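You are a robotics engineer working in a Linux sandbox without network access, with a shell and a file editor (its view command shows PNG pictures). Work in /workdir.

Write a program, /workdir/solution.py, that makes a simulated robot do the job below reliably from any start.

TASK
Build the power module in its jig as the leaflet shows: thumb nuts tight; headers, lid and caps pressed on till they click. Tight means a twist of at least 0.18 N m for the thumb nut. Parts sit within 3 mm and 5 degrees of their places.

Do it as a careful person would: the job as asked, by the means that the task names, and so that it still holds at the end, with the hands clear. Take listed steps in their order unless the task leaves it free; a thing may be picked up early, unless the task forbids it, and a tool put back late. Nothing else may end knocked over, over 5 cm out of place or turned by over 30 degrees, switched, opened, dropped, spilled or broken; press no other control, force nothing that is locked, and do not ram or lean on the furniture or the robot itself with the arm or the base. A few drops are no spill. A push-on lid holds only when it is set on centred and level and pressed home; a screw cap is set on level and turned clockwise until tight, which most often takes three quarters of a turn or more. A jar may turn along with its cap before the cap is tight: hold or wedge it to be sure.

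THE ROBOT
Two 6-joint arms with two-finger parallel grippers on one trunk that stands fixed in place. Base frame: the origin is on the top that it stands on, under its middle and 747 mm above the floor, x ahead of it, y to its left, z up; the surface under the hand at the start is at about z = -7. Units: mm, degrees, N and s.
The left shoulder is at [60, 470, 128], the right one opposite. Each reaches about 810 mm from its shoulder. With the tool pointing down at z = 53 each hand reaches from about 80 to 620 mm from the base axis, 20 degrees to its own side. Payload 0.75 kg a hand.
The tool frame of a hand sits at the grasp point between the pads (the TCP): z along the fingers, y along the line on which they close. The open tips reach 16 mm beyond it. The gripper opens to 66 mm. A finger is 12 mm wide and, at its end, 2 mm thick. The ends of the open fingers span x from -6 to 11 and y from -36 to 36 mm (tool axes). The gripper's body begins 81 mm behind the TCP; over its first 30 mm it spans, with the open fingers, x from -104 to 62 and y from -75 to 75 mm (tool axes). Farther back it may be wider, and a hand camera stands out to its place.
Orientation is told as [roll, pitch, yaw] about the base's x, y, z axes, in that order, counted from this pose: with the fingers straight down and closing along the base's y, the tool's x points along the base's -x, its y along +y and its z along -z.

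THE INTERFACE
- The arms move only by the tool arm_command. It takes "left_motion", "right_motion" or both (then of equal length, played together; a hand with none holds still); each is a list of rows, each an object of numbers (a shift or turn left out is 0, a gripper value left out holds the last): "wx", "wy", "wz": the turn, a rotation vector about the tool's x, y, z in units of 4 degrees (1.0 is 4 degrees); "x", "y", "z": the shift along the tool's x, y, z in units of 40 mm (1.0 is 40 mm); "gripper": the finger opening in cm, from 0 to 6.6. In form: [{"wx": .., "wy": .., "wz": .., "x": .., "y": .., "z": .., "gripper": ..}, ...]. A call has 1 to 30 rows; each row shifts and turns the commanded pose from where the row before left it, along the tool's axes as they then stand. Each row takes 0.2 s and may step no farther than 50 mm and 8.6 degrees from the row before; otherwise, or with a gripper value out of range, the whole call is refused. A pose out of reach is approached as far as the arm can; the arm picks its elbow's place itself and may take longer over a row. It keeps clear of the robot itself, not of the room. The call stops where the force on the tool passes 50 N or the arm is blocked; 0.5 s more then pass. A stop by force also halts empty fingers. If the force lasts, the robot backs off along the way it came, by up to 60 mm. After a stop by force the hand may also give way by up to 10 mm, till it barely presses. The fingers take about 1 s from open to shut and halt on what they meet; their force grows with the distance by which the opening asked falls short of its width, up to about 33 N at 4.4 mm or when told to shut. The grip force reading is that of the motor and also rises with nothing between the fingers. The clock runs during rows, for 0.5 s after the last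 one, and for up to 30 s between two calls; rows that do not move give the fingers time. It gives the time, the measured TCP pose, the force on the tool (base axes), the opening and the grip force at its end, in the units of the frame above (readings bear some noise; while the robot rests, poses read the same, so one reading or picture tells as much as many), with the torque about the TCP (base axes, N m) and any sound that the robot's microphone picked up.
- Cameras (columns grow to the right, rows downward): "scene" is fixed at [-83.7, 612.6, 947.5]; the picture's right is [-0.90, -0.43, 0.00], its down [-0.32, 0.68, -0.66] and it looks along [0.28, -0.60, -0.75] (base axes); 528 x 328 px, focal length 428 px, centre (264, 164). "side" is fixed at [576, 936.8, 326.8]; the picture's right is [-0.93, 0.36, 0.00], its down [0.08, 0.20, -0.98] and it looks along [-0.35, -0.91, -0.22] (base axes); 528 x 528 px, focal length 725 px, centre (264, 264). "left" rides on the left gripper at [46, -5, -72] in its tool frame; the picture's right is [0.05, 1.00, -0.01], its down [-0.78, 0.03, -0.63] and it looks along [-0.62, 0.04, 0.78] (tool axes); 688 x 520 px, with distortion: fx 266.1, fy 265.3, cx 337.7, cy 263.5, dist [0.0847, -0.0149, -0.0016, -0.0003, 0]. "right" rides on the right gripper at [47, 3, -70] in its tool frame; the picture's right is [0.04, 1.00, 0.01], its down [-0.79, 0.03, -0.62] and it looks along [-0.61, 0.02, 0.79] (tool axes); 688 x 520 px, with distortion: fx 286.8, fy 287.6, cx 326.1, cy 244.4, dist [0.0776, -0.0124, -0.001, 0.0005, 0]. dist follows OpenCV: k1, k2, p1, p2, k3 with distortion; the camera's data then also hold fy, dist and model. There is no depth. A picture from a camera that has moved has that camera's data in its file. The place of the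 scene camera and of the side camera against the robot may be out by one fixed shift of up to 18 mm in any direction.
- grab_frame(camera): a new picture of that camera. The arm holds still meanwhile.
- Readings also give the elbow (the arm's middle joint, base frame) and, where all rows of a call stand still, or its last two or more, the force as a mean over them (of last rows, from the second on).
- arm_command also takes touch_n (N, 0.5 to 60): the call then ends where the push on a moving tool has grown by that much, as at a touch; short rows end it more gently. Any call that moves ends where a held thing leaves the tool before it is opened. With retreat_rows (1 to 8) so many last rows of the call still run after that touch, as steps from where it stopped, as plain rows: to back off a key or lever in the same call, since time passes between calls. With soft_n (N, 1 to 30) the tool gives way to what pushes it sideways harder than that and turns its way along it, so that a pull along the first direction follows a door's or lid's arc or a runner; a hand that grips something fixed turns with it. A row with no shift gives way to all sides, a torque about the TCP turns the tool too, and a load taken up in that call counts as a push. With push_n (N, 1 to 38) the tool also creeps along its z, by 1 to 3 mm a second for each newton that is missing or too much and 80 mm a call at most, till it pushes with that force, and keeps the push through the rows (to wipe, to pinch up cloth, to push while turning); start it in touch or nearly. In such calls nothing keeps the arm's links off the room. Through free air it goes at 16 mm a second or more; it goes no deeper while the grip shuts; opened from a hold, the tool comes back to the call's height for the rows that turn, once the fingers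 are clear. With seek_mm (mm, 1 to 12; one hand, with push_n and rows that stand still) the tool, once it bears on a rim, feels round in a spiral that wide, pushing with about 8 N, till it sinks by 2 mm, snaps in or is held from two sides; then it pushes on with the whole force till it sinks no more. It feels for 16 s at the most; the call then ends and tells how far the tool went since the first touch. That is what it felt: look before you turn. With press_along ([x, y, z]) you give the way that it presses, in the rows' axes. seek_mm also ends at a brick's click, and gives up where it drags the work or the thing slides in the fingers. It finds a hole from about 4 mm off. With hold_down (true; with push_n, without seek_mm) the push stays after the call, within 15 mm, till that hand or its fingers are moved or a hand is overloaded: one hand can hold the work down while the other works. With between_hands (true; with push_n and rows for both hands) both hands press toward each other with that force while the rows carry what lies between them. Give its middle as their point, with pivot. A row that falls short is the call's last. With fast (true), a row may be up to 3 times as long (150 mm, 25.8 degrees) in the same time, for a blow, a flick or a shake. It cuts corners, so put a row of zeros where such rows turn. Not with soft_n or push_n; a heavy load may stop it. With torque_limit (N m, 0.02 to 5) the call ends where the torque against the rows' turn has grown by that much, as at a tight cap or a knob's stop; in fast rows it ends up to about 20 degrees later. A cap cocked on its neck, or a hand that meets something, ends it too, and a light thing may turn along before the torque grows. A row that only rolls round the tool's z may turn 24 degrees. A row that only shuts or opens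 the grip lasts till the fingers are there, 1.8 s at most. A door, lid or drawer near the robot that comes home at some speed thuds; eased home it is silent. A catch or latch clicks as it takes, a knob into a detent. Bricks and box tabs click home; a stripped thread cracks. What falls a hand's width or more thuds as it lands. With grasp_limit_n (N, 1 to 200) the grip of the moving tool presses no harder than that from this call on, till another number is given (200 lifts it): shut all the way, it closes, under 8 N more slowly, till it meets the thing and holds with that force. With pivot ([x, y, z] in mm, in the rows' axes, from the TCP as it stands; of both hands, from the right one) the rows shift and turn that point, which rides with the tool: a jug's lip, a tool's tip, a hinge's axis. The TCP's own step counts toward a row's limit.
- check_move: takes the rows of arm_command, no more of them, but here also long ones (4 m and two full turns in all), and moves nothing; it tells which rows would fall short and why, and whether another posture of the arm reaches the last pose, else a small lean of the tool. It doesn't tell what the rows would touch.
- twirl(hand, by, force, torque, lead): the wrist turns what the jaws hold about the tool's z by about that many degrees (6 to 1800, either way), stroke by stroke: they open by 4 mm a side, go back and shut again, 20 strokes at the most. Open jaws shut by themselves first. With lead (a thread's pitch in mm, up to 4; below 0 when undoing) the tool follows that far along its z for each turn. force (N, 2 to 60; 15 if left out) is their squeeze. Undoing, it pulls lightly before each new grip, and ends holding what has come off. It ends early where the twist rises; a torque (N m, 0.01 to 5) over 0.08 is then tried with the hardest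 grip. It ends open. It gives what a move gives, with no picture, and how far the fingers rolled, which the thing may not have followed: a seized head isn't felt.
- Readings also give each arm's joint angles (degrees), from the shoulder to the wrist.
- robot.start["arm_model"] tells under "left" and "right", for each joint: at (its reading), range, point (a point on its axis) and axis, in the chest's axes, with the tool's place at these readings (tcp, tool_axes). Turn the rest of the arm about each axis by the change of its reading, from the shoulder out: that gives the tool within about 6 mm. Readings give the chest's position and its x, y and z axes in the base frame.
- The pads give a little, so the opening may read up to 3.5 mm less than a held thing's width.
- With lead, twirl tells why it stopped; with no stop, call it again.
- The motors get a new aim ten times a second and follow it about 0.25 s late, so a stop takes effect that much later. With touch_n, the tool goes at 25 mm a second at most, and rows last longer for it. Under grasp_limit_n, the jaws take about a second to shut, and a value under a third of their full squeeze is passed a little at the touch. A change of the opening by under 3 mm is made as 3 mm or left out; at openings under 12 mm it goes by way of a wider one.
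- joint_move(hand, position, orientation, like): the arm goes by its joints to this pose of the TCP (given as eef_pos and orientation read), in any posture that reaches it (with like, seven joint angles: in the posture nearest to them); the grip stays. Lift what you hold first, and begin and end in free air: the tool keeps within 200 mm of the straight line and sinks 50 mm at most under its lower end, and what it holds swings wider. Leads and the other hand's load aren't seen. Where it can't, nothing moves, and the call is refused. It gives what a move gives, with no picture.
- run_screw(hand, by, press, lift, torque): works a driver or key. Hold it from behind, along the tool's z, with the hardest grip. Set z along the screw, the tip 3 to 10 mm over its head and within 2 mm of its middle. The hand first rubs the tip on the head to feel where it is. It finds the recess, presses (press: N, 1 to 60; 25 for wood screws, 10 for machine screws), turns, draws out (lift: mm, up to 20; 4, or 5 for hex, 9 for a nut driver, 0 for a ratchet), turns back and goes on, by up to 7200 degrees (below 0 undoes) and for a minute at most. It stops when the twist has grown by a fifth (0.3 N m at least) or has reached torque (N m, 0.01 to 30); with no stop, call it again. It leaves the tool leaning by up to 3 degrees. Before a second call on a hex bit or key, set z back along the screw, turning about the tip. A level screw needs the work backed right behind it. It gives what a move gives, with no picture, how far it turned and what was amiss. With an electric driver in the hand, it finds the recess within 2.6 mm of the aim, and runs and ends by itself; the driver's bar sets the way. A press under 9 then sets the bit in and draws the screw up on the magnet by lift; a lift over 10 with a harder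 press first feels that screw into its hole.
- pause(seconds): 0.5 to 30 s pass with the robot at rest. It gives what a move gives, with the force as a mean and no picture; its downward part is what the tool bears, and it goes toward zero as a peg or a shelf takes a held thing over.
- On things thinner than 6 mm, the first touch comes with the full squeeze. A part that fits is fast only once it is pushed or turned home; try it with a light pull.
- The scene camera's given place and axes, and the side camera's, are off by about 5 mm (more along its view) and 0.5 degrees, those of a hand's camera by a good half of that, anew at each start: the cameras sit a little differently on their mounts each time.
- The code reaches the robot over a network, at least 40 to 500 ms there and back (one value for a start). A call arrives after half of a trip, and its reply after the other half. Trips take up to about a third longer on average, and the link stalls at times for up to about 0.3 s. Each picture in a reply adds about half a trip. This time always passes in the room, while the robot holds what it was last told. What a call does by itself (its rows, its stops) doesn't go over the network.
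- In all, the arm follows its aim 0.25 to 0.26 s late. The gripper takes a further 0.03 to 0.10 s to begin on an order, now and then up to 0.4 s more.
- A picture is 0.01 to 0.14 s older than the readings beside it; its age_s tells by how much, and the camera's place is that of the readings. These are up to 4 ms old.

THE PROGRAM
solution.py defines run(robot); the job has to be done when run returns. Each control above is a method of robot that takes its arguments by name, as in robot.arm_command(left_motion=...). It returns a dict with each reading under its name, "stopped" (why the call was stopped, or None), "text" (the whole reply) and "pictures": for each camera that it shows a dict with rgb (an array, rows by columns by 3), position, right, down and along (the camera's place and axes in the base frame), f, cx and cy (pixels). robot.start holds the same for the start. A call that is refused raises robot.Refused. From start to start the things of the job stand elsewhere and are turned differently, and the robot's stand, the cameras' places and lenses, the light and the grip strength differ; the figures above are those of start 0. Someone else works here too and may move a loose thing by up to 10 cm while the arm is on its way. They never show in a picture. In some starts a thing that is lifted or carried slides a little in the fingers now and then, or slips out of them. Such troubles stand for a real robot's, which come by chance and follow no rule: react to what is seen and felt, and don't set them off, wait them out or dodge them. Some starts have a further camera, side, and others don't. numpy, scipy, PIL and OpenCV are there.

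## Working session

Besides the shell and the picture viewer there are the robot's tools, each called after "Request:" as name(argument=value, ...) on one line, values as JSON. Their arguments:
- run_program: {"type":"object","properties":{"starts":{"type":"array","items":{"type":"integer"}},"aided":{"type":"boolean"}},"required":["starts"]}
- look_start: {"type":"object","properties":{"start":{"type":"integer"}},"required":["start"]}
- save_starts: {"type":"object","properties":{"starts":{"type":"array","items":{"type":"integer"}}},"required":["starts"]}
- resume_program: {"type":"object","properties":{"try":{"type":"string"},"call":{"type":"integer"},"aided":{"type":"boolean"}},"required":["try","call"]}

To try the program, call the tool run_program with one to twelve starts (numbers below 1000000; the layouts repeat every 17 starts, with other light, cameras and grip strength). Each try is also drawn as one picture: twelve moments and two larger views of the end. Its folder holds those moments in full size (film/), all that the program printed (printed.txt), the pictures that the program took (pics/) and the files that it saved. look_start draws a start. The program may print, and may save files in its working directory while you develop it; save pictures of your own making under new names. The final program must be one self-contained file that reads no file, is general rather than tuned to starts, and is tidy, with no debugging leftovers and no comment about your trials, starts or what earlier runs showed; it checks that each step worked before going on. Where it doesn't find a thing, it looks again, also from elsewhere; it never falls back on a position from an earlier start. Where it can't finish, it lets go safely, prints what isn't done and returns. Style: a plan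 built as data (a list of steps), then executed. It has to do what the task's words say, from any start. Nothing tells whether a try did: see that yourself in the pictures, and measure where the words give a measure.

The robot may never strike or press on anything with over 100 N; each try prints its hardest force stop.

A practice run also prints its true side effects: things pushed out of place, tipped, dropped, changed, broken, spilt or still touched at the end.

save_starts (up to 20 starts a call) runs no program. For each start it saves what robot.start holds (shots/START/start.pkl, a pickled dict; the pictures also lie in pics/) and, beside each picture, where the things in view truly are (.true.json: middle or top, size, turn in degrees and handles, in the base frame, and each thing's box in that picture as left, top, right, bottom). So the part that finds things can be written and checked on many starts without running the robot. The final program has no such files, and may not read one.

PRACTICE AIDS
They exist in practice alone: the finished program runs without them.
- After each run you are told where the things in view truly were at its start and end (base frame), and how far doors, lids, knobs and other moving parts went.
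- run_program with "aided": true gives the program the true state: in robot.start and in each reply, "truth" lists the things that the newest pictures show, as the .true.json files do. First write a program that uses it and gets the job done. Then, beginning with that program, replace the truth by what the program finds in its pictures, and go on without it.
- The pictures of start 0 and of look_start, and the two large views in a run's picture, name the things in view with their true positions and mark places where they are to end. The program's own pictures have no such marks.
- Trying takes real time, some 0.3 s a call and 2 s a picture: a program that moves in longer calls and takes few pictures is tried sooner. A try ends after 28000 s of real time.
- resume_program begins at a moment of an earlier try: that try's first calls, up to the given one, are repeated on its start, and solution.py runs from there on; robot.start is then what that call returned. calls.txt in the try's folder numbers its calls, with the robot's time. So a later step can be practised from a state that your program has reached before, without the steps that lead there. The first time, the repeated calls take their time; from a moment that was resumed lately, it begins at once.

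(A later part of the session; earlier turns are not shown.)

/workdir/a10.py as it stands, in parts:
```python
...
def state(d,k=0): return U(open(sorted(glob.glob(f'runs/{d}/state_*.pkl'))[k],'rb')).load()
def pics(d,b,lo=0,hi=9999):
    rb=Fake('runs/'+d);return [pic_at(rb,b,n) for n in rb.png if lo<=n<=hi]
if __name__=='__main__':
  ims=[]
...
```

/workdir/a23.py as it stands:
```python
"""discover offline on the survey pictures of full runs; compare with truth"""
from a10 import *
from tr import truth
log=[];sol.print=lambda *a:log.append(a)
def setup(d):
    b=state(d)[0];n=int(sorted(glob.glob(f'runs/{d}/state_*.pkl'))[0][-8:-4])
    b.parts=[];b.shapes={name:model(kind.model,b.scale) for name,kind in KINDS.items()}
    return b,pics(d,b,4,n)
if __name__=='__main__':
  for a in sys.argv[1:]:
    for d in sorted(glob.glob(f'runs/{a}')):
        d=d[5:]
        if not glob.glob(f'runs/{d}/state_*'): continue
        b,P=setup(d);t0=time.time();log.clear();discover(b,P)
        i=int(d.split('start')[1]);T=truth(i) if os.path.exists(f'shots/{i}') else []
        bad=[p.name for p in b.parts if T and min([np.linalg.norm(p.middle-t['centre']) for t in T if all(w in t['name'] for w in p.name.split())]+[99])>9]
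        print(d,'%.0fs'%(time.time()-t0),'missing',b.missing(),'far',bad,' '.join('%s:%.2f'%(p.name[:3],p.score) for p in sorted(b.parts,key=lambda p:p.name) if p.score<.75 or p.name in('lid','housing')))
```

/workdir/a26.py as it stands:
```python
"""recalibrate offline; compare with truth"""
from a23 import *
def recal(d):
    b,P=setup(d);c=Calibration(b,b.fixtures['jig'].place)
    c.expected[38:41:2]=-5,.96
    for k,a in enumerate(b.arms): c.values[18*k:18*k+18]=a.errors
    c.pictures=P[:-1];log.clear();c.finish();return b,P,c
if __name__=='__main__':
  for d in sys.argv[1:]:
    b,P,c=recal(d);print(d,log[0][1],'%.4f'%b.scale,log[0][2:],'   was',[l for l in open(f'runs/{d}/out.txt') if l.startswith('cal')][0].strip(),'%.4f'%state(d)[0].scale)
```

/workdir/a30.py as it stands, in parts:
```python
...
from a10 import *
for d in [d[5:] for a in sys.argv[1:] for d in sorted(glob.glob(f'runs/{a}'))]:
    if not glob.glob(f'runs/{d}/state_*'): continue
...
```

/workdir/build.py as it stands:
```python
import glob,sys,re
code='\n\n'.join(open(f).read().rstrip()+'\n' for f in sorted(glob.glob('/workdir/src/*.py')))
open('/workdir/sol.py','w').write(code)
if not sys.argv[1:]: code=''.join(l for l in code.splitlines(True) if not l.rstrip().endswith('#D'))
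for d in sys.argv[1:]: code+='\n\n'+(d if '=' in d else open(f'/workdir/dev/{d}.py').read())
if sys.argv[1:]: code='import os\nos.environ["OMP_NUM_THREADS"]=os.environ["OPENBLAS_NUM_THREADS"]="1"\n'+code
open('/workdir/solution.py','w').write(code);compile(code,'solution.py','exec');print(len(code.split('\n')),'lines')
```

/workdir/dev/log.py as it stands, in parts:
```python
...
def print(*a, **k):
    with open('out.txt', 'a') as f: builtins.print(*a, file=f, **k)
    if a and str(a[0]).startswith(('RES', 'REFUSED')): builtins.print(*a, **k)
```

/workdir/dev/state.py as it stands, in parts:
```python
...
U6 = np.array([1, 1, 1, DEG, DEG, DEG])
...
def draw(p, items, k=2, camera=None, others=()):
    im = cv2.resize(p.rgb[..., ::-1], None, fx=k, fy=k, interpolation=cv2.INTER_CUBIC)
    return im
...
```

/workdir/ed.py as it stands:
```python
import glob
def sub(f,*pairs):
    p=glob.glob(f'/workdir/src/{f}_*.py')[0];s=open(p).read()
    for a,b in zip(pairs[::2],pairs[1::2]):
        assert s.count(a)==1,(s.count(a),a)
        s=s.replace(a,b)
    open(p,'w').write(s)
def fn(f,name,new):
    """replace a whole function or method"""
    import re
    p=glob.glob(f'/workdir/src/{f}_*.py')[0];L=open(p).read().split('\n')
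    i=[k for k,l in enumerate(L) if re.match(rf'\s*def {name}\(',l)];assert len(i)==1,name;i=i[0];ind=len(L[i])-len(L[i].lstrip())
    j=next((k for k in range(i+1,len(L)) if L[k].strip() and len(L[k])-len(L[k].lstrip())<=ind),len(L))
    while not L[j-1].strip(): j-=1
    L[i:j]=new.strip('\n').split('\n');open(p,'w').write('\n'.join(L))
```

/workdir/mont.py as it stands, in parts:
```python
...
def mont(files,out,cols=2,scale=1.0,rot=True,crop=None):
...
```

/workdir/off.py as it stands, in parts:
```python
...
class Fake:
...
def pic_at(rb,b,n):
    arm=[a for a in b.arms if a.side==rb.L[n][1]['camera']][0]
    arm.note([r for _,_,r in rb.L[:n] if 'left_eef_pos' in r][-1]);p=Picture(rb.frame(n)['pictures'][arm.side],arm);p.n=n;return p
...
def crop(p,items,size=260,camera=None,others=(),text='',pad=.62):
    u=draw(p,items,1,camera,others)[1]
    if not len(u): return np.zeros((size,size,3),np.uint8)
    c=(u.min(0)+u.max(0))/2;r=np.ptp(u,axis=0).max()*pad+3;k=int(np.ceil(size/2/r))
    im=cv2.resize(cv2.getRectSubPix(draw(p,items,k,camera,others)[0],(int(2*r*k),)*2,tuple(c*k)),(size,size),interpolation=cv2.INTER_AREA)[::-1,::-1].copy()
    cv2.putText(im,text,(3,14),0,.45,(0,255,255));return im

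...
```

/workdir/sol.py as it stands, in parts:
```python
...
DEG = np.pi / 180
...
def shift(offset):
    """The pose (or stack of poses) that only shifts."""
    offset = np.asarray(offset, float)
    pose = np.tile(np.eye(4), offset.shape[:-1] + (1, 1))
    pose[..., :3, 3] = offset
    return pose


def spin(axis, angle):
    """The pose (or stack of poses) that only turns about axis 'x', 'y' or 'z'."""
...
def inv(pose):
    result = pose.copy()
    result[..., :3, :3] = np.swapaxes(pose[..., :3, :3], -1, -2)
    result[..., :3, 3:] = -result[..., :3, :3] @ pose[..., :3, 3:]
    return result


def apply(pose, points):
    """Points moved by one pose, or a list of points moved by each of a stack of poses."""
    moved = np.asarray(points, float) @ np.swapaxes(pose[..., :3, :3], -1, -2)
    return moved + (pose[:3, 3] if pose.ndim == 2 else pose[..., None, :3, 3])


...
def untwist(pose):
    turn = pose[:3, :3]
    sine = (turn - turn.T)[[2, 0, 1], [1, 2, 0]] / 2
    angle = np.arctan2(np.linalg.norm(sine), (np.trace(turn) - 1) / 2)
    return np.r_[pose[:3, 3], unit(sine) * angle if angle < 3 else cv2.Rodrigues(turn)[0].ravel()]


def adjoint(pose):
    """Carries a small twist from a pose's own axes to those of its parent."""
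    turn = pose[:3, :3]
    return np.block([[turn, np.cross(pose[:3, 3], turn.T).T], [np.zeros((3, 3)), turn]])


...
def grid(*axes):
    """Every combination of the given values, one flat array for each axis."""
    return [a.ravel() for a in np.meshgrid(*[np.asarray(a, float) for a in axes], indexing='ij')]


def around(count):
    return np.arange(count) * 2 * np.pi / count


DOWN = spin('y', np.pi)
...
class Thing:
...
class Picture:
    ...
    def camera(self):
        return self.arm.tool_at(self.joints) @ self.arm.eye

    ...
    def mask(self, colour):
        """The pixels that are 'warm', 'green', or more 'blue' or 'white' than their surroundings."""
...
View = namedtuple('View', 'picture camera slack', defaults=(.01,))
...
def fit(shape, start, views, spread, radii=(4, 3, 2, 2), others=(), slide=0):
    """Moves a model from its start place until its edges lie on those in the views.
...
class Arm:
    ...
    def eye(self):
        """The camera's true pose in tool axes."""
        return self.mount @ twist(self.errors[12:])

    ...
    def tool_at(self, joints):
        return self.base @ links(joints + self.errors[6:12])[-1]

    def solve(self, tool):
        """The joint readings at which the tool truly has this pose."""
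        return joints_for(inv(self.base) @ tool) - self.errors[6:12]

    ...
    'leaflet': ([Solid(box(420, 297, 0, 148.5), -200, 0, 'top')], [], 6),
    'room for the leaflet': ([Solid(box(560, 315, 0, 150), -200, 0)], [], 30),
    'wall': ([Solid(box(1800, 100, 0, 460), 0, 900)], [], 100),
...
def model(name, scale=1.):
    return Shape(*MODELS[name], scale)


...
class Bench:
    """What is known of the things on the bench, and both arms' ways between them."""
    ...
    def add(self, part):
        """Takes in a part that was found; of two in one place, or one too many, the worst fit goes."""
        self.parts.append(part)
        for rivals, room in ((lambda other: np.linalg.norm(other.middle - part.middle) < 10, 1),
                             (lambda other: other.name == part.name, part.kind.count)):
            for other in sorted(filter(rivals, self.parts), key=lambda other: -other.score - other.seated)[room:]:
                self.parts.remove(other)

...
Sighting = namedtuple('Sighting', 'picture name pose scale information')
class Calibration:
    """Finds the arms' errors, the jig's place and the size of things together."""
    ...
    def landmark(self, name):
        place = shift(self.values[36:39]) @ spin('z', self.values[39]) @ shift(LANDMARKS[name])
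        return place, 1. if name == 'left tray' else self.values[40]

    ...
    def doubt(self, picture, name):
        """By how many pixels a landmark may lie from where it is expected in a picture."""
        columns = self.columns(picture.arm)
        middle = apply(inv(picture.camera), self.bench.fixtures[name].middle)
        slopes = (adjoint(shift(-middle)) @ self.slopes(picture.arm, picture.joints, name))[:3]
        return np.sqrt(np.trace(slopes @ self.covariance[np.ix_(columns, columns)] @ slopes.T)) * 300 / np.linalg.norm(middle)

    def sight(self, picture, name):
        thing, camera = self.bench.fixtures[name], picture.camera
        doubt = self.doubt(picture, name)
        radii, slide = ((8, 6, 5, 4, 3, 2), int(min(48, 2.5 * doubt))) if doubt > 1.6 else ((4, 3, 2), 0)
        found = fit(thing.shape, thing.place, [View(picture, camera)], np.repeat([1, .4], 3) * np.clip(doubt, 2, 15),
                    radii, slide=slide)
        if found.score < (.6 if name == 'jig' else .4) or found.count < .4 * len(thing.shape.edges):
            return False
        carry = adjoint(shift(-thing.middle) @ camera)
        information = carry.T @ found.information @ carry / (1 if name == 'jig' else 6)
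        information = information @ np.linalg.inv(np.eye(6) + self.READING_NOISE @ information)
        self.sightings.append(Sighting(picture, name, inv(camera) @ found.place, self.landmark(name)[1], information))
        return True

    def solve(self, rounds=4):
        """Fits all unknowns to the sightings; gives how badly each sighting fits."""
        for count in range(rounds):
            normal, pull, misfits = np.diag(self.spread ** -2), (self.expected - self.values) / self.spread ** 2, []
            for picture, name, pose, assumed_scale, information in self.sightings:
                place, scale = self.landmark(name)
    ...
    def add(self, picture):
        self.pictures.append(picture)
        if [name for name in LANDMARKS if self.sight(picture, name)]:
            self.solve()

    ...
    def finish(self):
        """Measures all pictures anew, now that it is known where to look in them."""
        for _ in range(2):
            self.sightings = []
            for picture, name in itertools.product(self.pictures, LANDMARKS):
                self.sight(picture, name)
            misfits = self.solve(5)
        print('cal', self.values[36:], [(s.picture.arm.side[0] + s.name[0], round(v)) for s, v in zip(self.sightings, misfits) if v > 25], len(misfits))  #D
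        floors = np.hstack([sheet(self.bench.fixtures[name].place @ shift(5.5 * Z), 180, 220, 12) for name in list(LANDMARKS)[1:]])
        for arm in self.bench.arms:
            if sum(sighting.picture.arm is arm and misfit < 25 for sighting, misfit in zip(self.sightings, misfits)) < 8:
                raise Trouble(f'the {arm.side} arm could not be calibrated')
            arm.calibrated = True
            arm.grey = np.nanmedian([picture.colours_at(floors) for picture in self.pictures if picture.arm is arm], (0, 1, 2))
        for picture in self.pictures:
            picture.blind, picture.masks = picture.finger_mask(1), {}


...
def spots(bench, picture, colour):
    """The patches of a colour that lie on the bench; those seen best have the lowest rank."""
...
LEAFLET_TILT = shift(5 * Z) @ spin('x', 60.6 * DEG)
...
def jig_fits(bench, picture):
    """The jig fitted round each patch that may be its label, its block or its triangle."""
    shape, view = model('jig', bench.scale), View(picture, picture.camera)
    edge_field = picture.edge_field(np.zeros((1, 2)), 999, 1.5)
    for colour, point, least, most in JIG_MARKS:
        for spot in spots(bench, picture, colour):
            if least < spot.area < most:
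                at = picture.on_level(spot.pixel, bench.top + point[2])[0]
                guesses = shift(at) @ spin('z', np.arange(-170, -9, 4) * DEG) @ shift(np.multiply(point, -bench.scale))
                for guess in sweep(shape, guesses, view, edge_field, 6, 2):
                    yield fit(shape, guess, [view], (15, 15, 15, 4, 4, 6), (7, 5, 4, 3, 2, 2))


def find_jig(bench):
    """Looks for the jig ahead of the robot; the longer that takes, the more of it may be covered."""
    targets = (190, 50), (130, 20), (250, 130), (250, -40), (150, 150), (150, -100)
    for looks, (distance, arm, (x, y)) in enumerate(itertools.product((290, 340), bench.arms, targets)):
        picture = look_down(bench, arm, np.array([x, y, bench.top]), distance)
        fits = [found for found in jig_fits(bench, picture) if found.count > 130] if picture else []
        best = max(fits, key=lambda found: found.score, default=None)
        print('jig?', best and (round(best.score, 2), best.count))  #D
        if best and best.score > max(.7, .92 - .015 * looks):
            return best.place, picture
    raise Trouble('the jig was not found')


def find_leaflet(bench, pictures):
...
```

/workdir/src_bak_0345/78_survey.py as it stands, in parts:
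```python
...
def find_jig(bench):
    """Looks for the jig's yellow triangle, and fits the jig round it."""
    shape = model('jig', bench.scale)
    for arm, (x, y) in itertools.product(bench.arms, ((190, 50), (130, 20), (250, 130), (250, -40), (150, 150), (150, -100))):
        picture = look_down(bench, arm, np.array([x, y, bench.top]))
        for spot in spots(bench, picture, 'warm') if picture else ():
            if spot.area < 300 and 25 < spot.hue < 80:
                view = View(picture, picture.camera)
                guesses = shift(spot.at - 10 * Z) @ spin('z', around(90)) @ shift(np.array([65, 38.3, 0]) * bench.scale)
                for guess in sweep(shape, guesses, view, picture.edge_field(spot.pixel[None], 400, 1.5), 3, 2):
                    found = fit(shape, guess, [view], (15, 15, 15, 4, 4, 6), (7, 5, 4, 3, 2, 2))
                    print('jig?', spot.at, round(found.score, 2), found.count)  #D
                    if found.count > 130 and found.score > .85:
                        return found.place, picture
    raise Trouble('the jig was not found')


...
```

View /workdir/v/m.png

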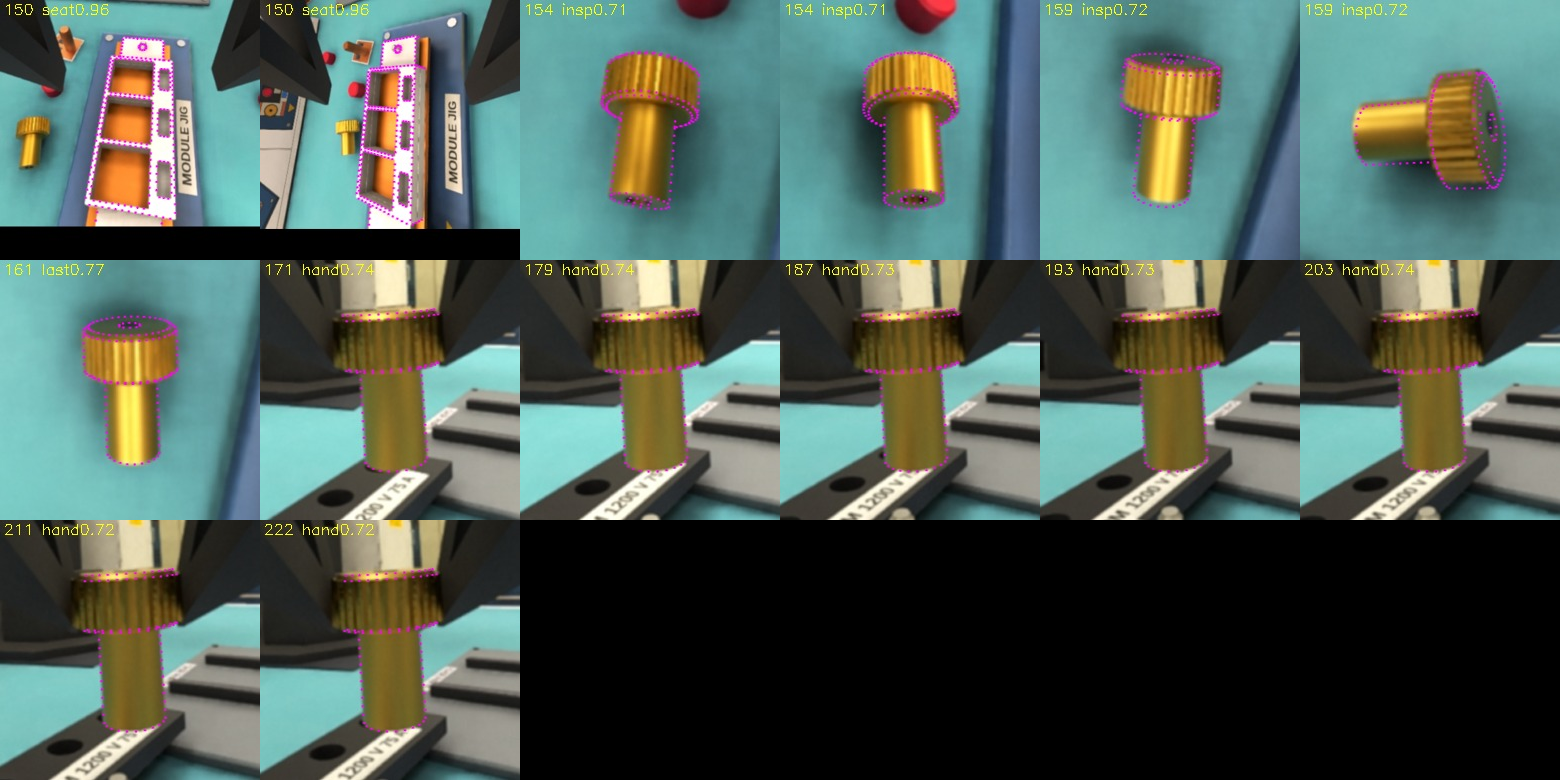

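```bash
cd /workdir; grep -h "^cal" runs/022_*/out.txt | tr -d "'" | cut -c1-200; cat > a31.py <<'EOF'
from a26 import *
d=sys.argv[1];b,P,c=recal(d);m=c.solve(5);print(c.values[36:]);
for a in b.arms: print(a.errors/np.r_[U6,[DEG]*6,U6])
ims=[]
for s,v in zip(c.sightings,m):
    if s.picture.arm.side!=sys.argv[2]: continue
    t=b.fixtures[s.name];f=fit(t.shape,s.picture.camera@s.pose,[View(s.picture,s.picture.camera)],[2,2,2,1,1,1],[2])
    print(s.picture.n,s.name,round(v),'%.2f'%f.score,f.count,untwist(inv(t.place)@s.picture.camera@s.pose)/U6)
    if v>20: ims.append(crop(s.picture,[(t.shape,t.place)],380,text='%d %d'%(s.picture.n,v)))
if ims: mont(ims[:8],'v/m.png',4,1,False)
EOF
python3 a31.py 022_start25 right
```

```text
cal [251.71  36.17  -3.35  -1.35   1.  ] [] 53
cal [253.72 -14.07  -5.02  -1.56   0.98] [(rj, 85), (rl, 38), (rr, 44), (rr, 56)] 54
cal [206.21  17.96  -0.74  -1.33   0.94] [(lr, 39), (lr, 29), (lr, 25)] 43
cal [268.44 -15.17  -2.51  -1.31   0.99] [(lr, 27)] 42
cal [290.83  66.29  -2.07  -1.69   0.98] [(lr, 34), (lr, 38), (rj, 30), (rj, 40), (rj, 25), (rr, 50), (rr, 80), (rj, 27), (rj, 73)] 42
cal [272.44  23.58  -9.4   -1.45   0.96] [(ll, 25), (rj, 71), (rj, 26), (rj, 37), (rr, 32), (rj, 38), (rj, 54), (rj, 117), (rr, 33)] 43
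cal [281.57  55.36  -3.93  -1.72   0.93] [(lr, 48)] 46
cal [242.91  81.97  -6.03  -1.62   1.  ] [(lj, 33), (lj, 93), (lj, 27), (lj, 26)] 49
cal [254.74 -41.74  -0.69  -1.42   0.99] [] 50
cal [254.69 -41.93  -0.79  -1.42   0.99] [(lr, 37), (lj, 57)] 62
cal [254.74 -41.72  -0.65  -1.42   0.99] [(lj, 57)] 52
cal [254.72 -41.7   -0.16  -1.42   0.99] [(lr, 32), (lj, 56), (lj, 50)] 57
cal [254.66 -41.5   -0.04  -1.42   0.99] [(lr, 25), (lj, 63), (lj, 45)] 62
cal [287.06 104.2   -9.61  -1.47   0.93] [(rl, 72)] 48
cal [256.1  -70.72  -7.07  -1.82   0.95] [(rr, 35)] 49
cal [232.51 -14.55  -8.53  -1.52   1.  ] [(lr, 32), (rl, 27), (rl, 28), (rl, 32), (rj, 48)] 58
[291.17  66.18  -1.59  -1.69   0.98]
[-0.01  2.36  0.4  -0.02  0.33  0.08  0.74 -0.23  0.1  -0.63  0.42  1.03  1.08 -2.3  -1.27 -0.09 -0.13 -0.11]
[ 0.02 -2.36 -0.61  0.05 -0.08 -0.1  -0.86 -0.18 -0.17  5.19 -2.    0.24 -0.25 -3.04 -1.9  -0.1   0.15  0.13]
46 jig 4 0.91 236 [ 0.01 -0.03  0.15  0.11 -0.22  0.07]
46 left tray 16 0.52 223 [ 0.56 -0.94  0.71 -0.01 -0.29  0.14]
48 jig 7 0.91 238 [-0.16 -0.    0.48  0.17 -0.21  0.1 ]
48 left tray 6 0.51 224 [-0.93  0.22  0.28  0.23 -0.01 -0.17]
50 jig 4 0.92 242 [-0.08 -0.18  0.15  0.15 -0.07  0.09]
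50 left tray 4 0.57 232 [-0.05  0.39  0.01 -0.29 -0.   -0.06]
52 jig 5 0.98 220 [-0.21  0.13 -0.12  0.13 -0.12  0.06]
55 jig 6 0.89 261 [ 0.34 -0.34  0.42 -0.15 -0.06  0.04]
57 jig 5 0.86 213 [ 2.95  0.66  1.28  0.72 -0.    0.03]
57 left tray 6 0.67 397 [ 0.05 -1.37 -0.6   0.25  0.18 -0.75]
57 right tray 19 0.74 294 [ 0.81 -0.38  0.38  0.05  0.15 -0.09]
59 right tray 20 0.89 260 [ 0.71  0.68 -0.06 -0.05 -0.28 -0.23]
61 right tray 41 0.77 295 [ 1.41  0.57  1.46  0.03 -0.56 -0.08]
63 jig 10 0.89 264 [ 0.52  0.03  0.87 -0.1  -0.19  0.15]
65 jig 7 0.91 254 [-0.38  0.14 -0.06  0.21 -0.03 -0.07]
65 left tray 19 0.71 277 [ 3.49 -1.39  2.29 -0.39  0.4   0.98]
67 jig 5 0.90 263 [ 0.36  0.16 -0.26  0.14  0.06 -0.03]
71 jig 4 0.94 252 [-0.14 -0.06 -0.31  0.16 -0.04 -0.05]
73 jig 2 0.96 128 [ 0.04  0.7   0.45  0.06 -0.12 -0.04]
73 right tray 7 0.90 221 [0.35 0.38 0.42 0.48 0.28 0.1 ]
75 jig 9 0.75 131 [ 0.87  0.57  0.14 -0.5  -0.06 -0.07]
75 right tray 3 0.89 340 [ 0.02  0.18  0.56  0.17 -0.24  0.  ]
77 right tray 6 0.84 313 [ 0.37 -0.18  0.44  0.21 -0.24 -0.19]
79 jig 12 0.87 138 [-0.73  0.33 -0.52 -0.45  0.28 -0.23]
79 right tray 9 0.80 290 [-0.31  0.71 -0.38 -0.2   0.1  -0.11]
81 right tray 7 0.84 150 [-0.62  0.2   0.1  -0.12 -0.05 -0.14]
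```

View /workdir/v/m.png

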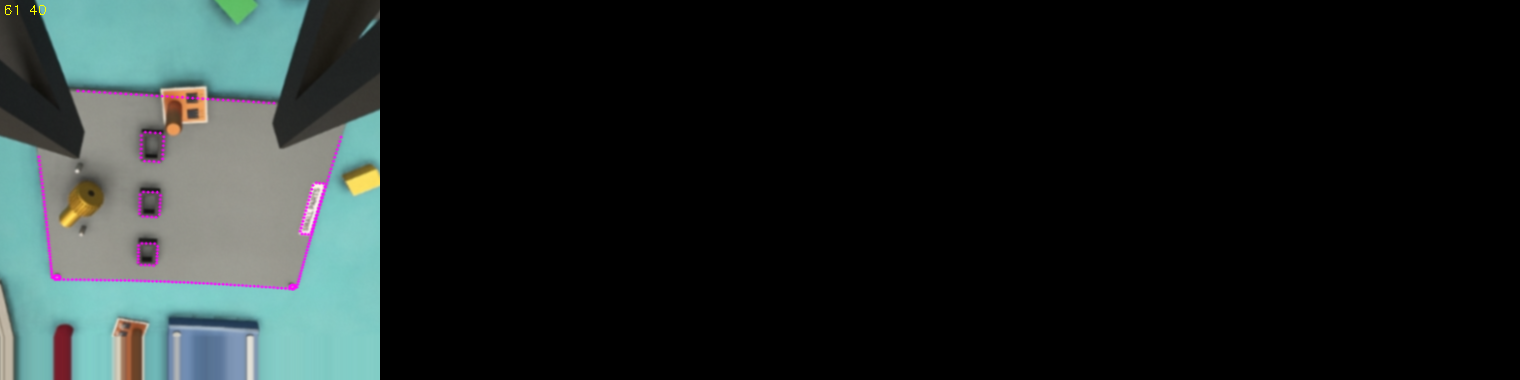

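```bash
cd /workdir; cat > a32.py <<'EOF'
"""replay the calibration from scratch"""
from a10 import *
log=[];sol.print=lambda *a:log.append(a)
def replay(d,verbose=False):
    rb=Fake('runs/'+d);b=Bench(rb);c=None
    b.fixtures['leaflet'] = Thing('leaflet', model('room for the leaflet'), shift(370 * X) @ spin('z', -90 * DEG) @ LEAFLET_TILT)
    seen={'left':0,'right':0}
    for n in list(rb.png)[2:]:
        p=pic_at(rb,b,n)
        if c is None:
            best=max([f for f in jig_fits(b,p) if f.count>130],key=lambda f:f.score,default=None)
            if best and best.score>.88: c=Calibration(b,best.place);c.add(p)
            continue
        seen[p.arm.side]+=1
        if seen['right']>18: break
        k=len(c.sightings);db=c.doubt(p,'jig');c.add(p)
        if verbose: print(n,p.arm.side[0],'%.1f'%db,[s.name[0] for s in c.sightings[k:]],[round(m) for m,s in zip(c.misfits,c.sightings) if s.picture.arm is p.arm],p.arm.errors[6:12]/DEG,p.arm.errors[12:15])
    c.finish();return b,c
_s=Calibration.solve
def solve(self,*a): self.misfits=_s(self,*a);return self.misfits
Calibration.solve=solve
def tips(b):
    J=b.fixtures['jig'].place;t,l=grid(around(6),[0,45*DEG]);return [a.solve(J@shift([0,0,40])@spin('z',t)@spin('y',l)@DOWN) for a in b.arms]
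def diff(b,b2): return [np.nanmax(np.linalg.norm((inv(b.fixtures['jig'].place)@a.tool_at(q)-inv(b2.fixtures['jig'].place)@a2.tool_at(q))[:,:3,3],axis=1)).round(2) for a,a2,q in zip(b.arms,b2.arms,tips(b))]
if __name__=='__main__':
  import copy
  for d in [d[5:] for a in sys.argv[1:] for d in sorted(glob.glob(f'runs/{a}'))]:
    t0=time.time();b,c=replay(d,len(sys.argv)==2 and '*' not in sys.argv[1]);t=time.time()-t0;m=c.misfits
    for a in b.arms: a.robot=None
    b0=copy.deepcopy(b)
    for _ in range(3): c.finish()
    print(d,'%.0fs'%t,len(m),'med %.1f bad %d'%(np.median(m),(m>25).sum()),'-> med %.1f bad %d'%(np.median(c.misfits),(c.misfits>25).sum()),'moved',*diff(b,b0),'%.4f'%b.scale)
EOF
python3 a32.py 022_start25 | cut -c1-190 | sed -n '1,3p;19,40p'
```

```text
9 l 22.8 ['j', 'r'] [0, 29, 17] [ 0.04 -0.04  0.22 -0.92  0.27  1.05] [ 0.61 -0.89 -0.78]
11 l 7.7 ['j', 'r'] [1, 36, 16, 6, 9] [ 0.04 -0.32  0.17 -0.62  0.43  1.13] [ 0.82 -1.48 -3.97]
13 l 2.0 ['j'] [3, 44, 18, 7, 12, 9] [ 0.04 -0.09  0.05 -0.63  0.5   1.07] [ 1.   -1.64 -3.93]
46 r 53.7 [] [] [0. 0. 0. 0. 0. 0.] [0. 0. 0.]
48 r 53.6 [] [] [0. 0. 0. 0. 0. 0.] [0. 0. 0.]
50 r 44.3 ['j'] [0] [ 1.92 -0.49 -0.28 -1.82 -8.03 -4.76] [-1.76 -3.33 -0.18]
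52 r 17.0 ['j'] [69, 9] [-1.43 -0.67 -4.09  2.28 -1.55 -5.67] [ -1.89 -17.86  10.5 ]
55 r 4.9 [] [69, 9] [-1.43 -0.67 -4.09  2.28 -1.55 -5.67] [ -1.89 -17.86  10.5 ]
57 r 3.1 [] [69, 9] [-1.43 -0.67 -4.09  2.28 -1.55 -5.67] [ -1.89 -17.86  10.5 ]
59 r 3.1 ['r'] [369, 17, 98] [-1.54 -0.09 -1.97  4.1  -1.58 -3.64] [ -1.21 -13.     7.08]
61 r 2.7 ['r'] [1010, 29, 278, 365] [-1.39 -0.01 -0.89  4.75 -1.93 -2.23] [-1.72 -9.49  6.09]
63 r 3.2 ['j'] [1566, 8, 543, 340, 293] [-1.5   0.06 -0.18  4.82 -2.11 -1.43] [ 2.1  -4.71 -0.  ]
65 r 2.9 ['j'] [1717, 15, 741, 393, 235, 60] [-1.29 -0.39  0.19  4.91 -2.07 -0.95] [-0.52 -3.52 -1.17]
67 r 2.4 ['j'] [1875, 10, 1043, 500, 87, 35, 49] [-1.2  -0.49  0.18  4.93 -2.01 -0.59] [ 0.37 -3.03 -1.93]
69 r 1.0 [] [1875, 10, 1043, 500, 87, 35, 49] [-1.2  -0.49  0.18  4.93 -2.01 -0.59] [ 0.37 -3.03 -1.93]
71 r 0.6 ['j'] [1945, 25, 1080, 636, 31, 24, 26, 15] [-1.15 -0.55  0.13  4.94 -2.04 -0.45] [ 0.42 -3.12 -2.38]
73 r 0.7 ['r'] [1965, 21, 1015, 888, 25, 15, 18, 7, 13] [-1.06 -0.59  0.06  5.01 -2.03 -0.23] [ 0.19 -3.19 -2.35]
75 r 0.7 ['r'] [1964, 19, 963, 1138, 27, 10, 11, 4, 3, 17] [-1.05 -0.9   0.11  5.04 -2.04 -0.21] [ 0.3  -3.1  -2.01]
77 r 0.5 ['r'] [1970, 17, 916, 1383, 27, 12, 5, 6, 3, 13, 79] [-1.01 -1.05  0.1   5.09 -2.02 -0.1 ] [ 0.34 -2.91 -2.2 ]
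79 r 0.4 ['r'] [1995, 18, 895, 1502, 25, 17, 5, 6, 3, 18, 55, 15] [-0.98 -1.    0.03  5.1  -2.   -0.03] [ 0.32 -2.84 -2.44]
81 r 0.4 [] [1995, 18, 895, 1502, 25, 17, 5, 6, 3, 18, 55, 15] [-0.98 -1.    0.03  5.1  -2.   -0.03] [ 0.32 -2.84 -2.44]
022_start25 5s 43 med 4.7 bad 3 -> med 5.3 bad 2 moved 0.23 0.38 0.9819
```

```bash
cd /workdir; cat > /tmp/e1.py <<'EOF'
from ed import *
fn(70,'sight','''
    def sight(self, picture, name):
        """Measures a landmark in a picture, if that shows it clearly; while much is in doubt, only the jig is trusted."""
        thing, camera = self.bench.fixtures[name], picture.camera
        doubt = self.doubt(picture, name)
        radii, slide = ((8, 6, 5, 4, 3, 2), int(min(48, 2.5 * doubt))) if doubt > 1.6 else ((4, 3, 2), 0)
        found = fit(thing.shape, thing.place, [View(picture, camera)], np.repeat([1, .4], 3) * np.clip(doubt, 2, 15),
                    radii, slide=slide)
        if name == 'jig' and found.score < .88 and (found.count or slide):
            found = max([found, *jig_fits(self.bench, picture)], key=lambda found: found.score)
        needed = np.interp(doubt, (2, 6), (.7, .82) if name == 'jig' else (.45, 1))
        if found.score < needed or found.count < .4 * len(thing.shape.edges):
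            return False
        carry = adjoint(shift(-apply(found.place, thing.shape.middle)) @ camera)
        information = carry.T @ found.information @ carry / (1 if name == 'jig' else 6)
        information = information @ np.linalg.inv(np.eye(6) + self.READING_NOISE @ information)
        self.sightings.append(Sighting(picture, name, inv(camera) @ found.place, self.landmark(name)[1], information))
        return True
''')
sub(70,"""        for _ in range(2):
            self.sightings = []""","""        for _ in range(3):
            self.sightings = []""")
sub(78,"""                    yield fit(shape, guess, [view], (15, 15, 15, 4, 4, 6), (7, 5, 4, 3, 2, 2))
""","""                    found = fit(shape, guess, [view], (15, 15, 15, 4, 4, 6), (7, 5, 4, 3, 2, 2))
                    if found.count > 130:
                        yield found
""","""        fits = [found for found in jig_fits(bench, picture) if found.count > 130] if picture else []
        best = max(fits, key""","""        best = max(jig_fits(bench, picture) if picture else (), key""")
EOF
PYTHONPATH=. python3 /tmp/e1.py; python3 build.py log state main "DEV.update(tries=4)"; python3 a32.py 022_start25 | cut -c1-190 | sed -n '19,24p;37,40p'; (python3 a32.py '022_*' '018_start[0-2]' > /tmp/o1 & python3 a32.py '019_start1*' '019_start[79]' '018_start[3-6]' > /tmp/o2; wait); cat /tmp/o1 /tmp/o2
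```

```text
2050 lines
46 r 53.6 [] [] [0. 0. 0. 0. 0. 0.] [0. 0. 0.]
48 r 53.6 [] [] [0. 0. 0. 0. 0. 0.] [0. 0. 0.]
50 r 44.2 [] [] [0. 0. 0. 0. 0. 0.] [0. 0. 0.]
52 r 48.1 ['j'] [0] [-0.94 -0.47 -0.06  5.29 -1.45  0.55] [ 2.99 -0.98  0.47]
55 r 13.8 ['j'] [0, 0] [-1.1  -0.7   0.07  5.23 -2.    0.06] [ 1.55 -2.37  0.46]
57 r 3.7 ['l'] [0, 0, 2] [-1.01 -0.59 -0.18  5.16 -1.98  0.14] [ 0.94 -2.42  0.37]
022_start25 8s 41 med 4.4 bad 2 -> med 5.3 bad 3 moved 0.11 0.15 0.9819
022_start19 7s 53 med 4.0 bad 0 -> med 3.6 bad 1 moved 0.16 0.25 0.9985
022_start20 6s 54 med 7.2 bad 4 -> med 7.4 bad 6 moved 0.2 0.1 0.9756
022_start21 5s 43 med 2.8 bad 2 -> med 2.9 bad 4 moved 0.06 0.09 0.9411
022_start22 6s 42 med 4.4 bad 1 -> med 3.8 bad 2 moved 0.12 0.11 0.9844
022_start25 7s 41 med 4.4 bad 2 -> med 5.3 bad 3 moved 0.11 0.15 0.9819
022_start26 6s 43 med 3.7 bad 1 -> med 3.8 bad 2 moved 0.11 0.08 0.9539
022_start27 6s 46 med 5.8 bad 1 -> med 6.1 bad 1 moved 0.18 0.08 0.9278
022_start30 12s 49 med 7.0 bad 4 -> med 6.7 bad 6 moved 0.1 0.13 0.9978
022_start32 6s 50 med 4.0 bad 0 -> med 4.5 bad 0 moved 0.07 0.07 0.9883
022_start33 6s 48 med 5.0 bad 1 -> med 4.4 bad 1 moved 0.06 0.05 0.9307
022_start34 5s 49 med 3.4 bad 1 -> med 3.9 bad 2 moved 0.1 0.07 0.9530
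022_start35 7s 57 med 6.6 bad 4 -> med 6.5 bad 6 moved 0.05 0.21 0.9990
018_start0 7s 43 med 3.5 bad 0 -> med 3.4 bad 0 moved 0.07 0.16 0.9515
018_start1 7s 49 med 3.4 bad 1 -> med 4.0 bad 1 moved 0.09 0.05 0.9971
018_start2 5s 48 med 3.1 bad 0 -> med 3.3 bad 1 moved 0.1 0.08 0.9977
019_start10 5s 46 med 3.7 bad 3 -> med 4.3 bad 3 moved 0.14 0.04 0.9286
019_start11 5s 43 med 3.6 bad 2 -> med 4.6 bad 3 moved 0.12 0.15 0.9503
019_start12 6s 46 med 3.8 bad 1 -> med 4.5 bad 1 moved 0.06 0.13 0.9883
019_start13 8s 49 med 5.8 bad 1 -> med 6.2 bad 1 moved 0.13 0.14 0.9973
019_start14 6s 57 med 4.2 bad 3 -> med 5.1 bad 4 moved 0.09 0.12 0.9939
019_start15 5s 37 med 3.0 bad 0 -> med 2.5 bad 0 moved 0.12 0.08 0.9875
019_start16 6s 50 med 4.8 bad 1 -> med 4.8 bad 1 moved 0.08 0.11 0.9307
019_start17 6s 46 med 3.3 bad 0 -> med 3.0 bad 0 moved 0.07 0.17 0.9521
019_start18 6s 52 med 3.1 bad 1 -> med 3.0 bad 1 moved 0.03 0.07 0.9968
019_start7 4s 41 med 2.9 bad 0 -> med 3.7 bad 1 moved 0.1 0.09 0.9422
019_start9 6s 47 med 2.7 bad 2 -> med 3.2 bad 2 moved 0.08 0.06 0.9522
018_start3 6s 50 med 3.6 bad 2 -> med 3.4 bad 3 moved 0.04 0.18 0.9740
018_start4 6s 48 med 2.5 bad 2 -> med 3.0 bad 2 moved 0.06 0.11 0.9424
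018_start6 5s 43 med 3.3 bad 1 -> med 3.6 bad 1 moved 0.03 0.15 0.9322
```

```bash
cd /workdir; python3 - <<'EOF'
from a32 import *
d='022_start25';b=state(d)[0];a=b.arms[1];a.errors=np.zeros(18);a.calibrated=False;print(a.grey);a.grey=(120,120,105)
ims=[]
for p in pics(d,b,46,50):
    F=sorted(jig_fits(b,p),key=lambda f:-f.score);print(p.n,[(round(s.area)) for s in spots(b,p,'white')],[(round(f.score,2),f.count) for f in F])
    if F:
        f=F[0]
        for k in range(3): f=fit(b.fixtures['jig'].shape,f.place,[View(p,p.camera)],(15,15,15,4,4,6),(12,9,7,5,4,3,2));print('  again',f.score)
    im=draw(p,[(b.fixtures['jig'].shape,f.place) for f in F[:1]],1)[0];im[p.mask('white')>0]//=np.uint8([1,1,2]);ims.append(im)
mont(ims,'v/m.png',3,.75)
d='022_start32';b,c=replay(d);b.fixtures['wall'] = Thing('wall', model('wall'), b.fixtures['jig'].place)
R=[];_f=sol.fit
def f2(*a,**k): r=_f(*a,**k);R.append((r,a[2]));return r
sol.fit=f2;find_leaflet(b,c.pictures)
for r,V in R: print(round(r.score,2),r.count,untwist(inv(b.fixtures['jig'].place)@r.place@inv(LEAFLET_TILT))/U6)
r,V=max(R,key=lambda x:x[0].score)
mont([draw(v.picture,[(model('leaflet'),r.place)],1)[0] for v in V[:6]],'v/m2.png',3,.75)
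EOF
```

```text
[147. 146. 135.]
46 [219, 705, 591, 3926] [(np.float64(0.62), 213), (np.float64(0.57), 211), (np.float64(0.46), 158), (np.float64(0.41), 162), (np.float64(0.31), 213), (np.float64(0.29), 190)]
  again 0.6316785751415086
  again 0.6219840118836327
  again 0.6269253575280807
48 [216, 694, 586, 3997] [(np.float64(0.59), 211), (np.float64(0.58), 214), (np.float64(0.45), 174), (np.float64(0.42), 165), (np.float64(0.31), 195), (np.float64(0.27), 187), (np.float64(0.09), 132)]
  again 0.6313769367625104
  again 0.6281614857790777
  again 0.6915849199933944
50 [62, 265, 757, 653, 4190] [(np.float64(0.69), 220), (np.float64(0.54), 220), (np.float64(0.43), 172), (np.float64(0.41), 174), (np.float64(0.39), 220), (np.float64(0.37), 221), (np.float64(0.16), 139)]
  again 0.9194537091067098
  again 0.9196028252016765
  again 0.9187633024660338
0.43 841 [ 13.66 201.51   2.42   0.67   0.4   -2.96]
0.4 811 [-30.88 204.27   0.78  -2.04   2.51  -1.55]
0.68 882 [ 29.15 196.32   1.01  -0.07   2.79  -1.38]
0.5 914 [ 49.46 198.41  -1.59  -0.65   3.26  -0.57]
0.38 820 [ -4.42 204.48   1.49  -0.24   1.12  -0.87]
0.7 868 [ 24.82 198.25   1.34  -0.37   2.15  -2.66]
```

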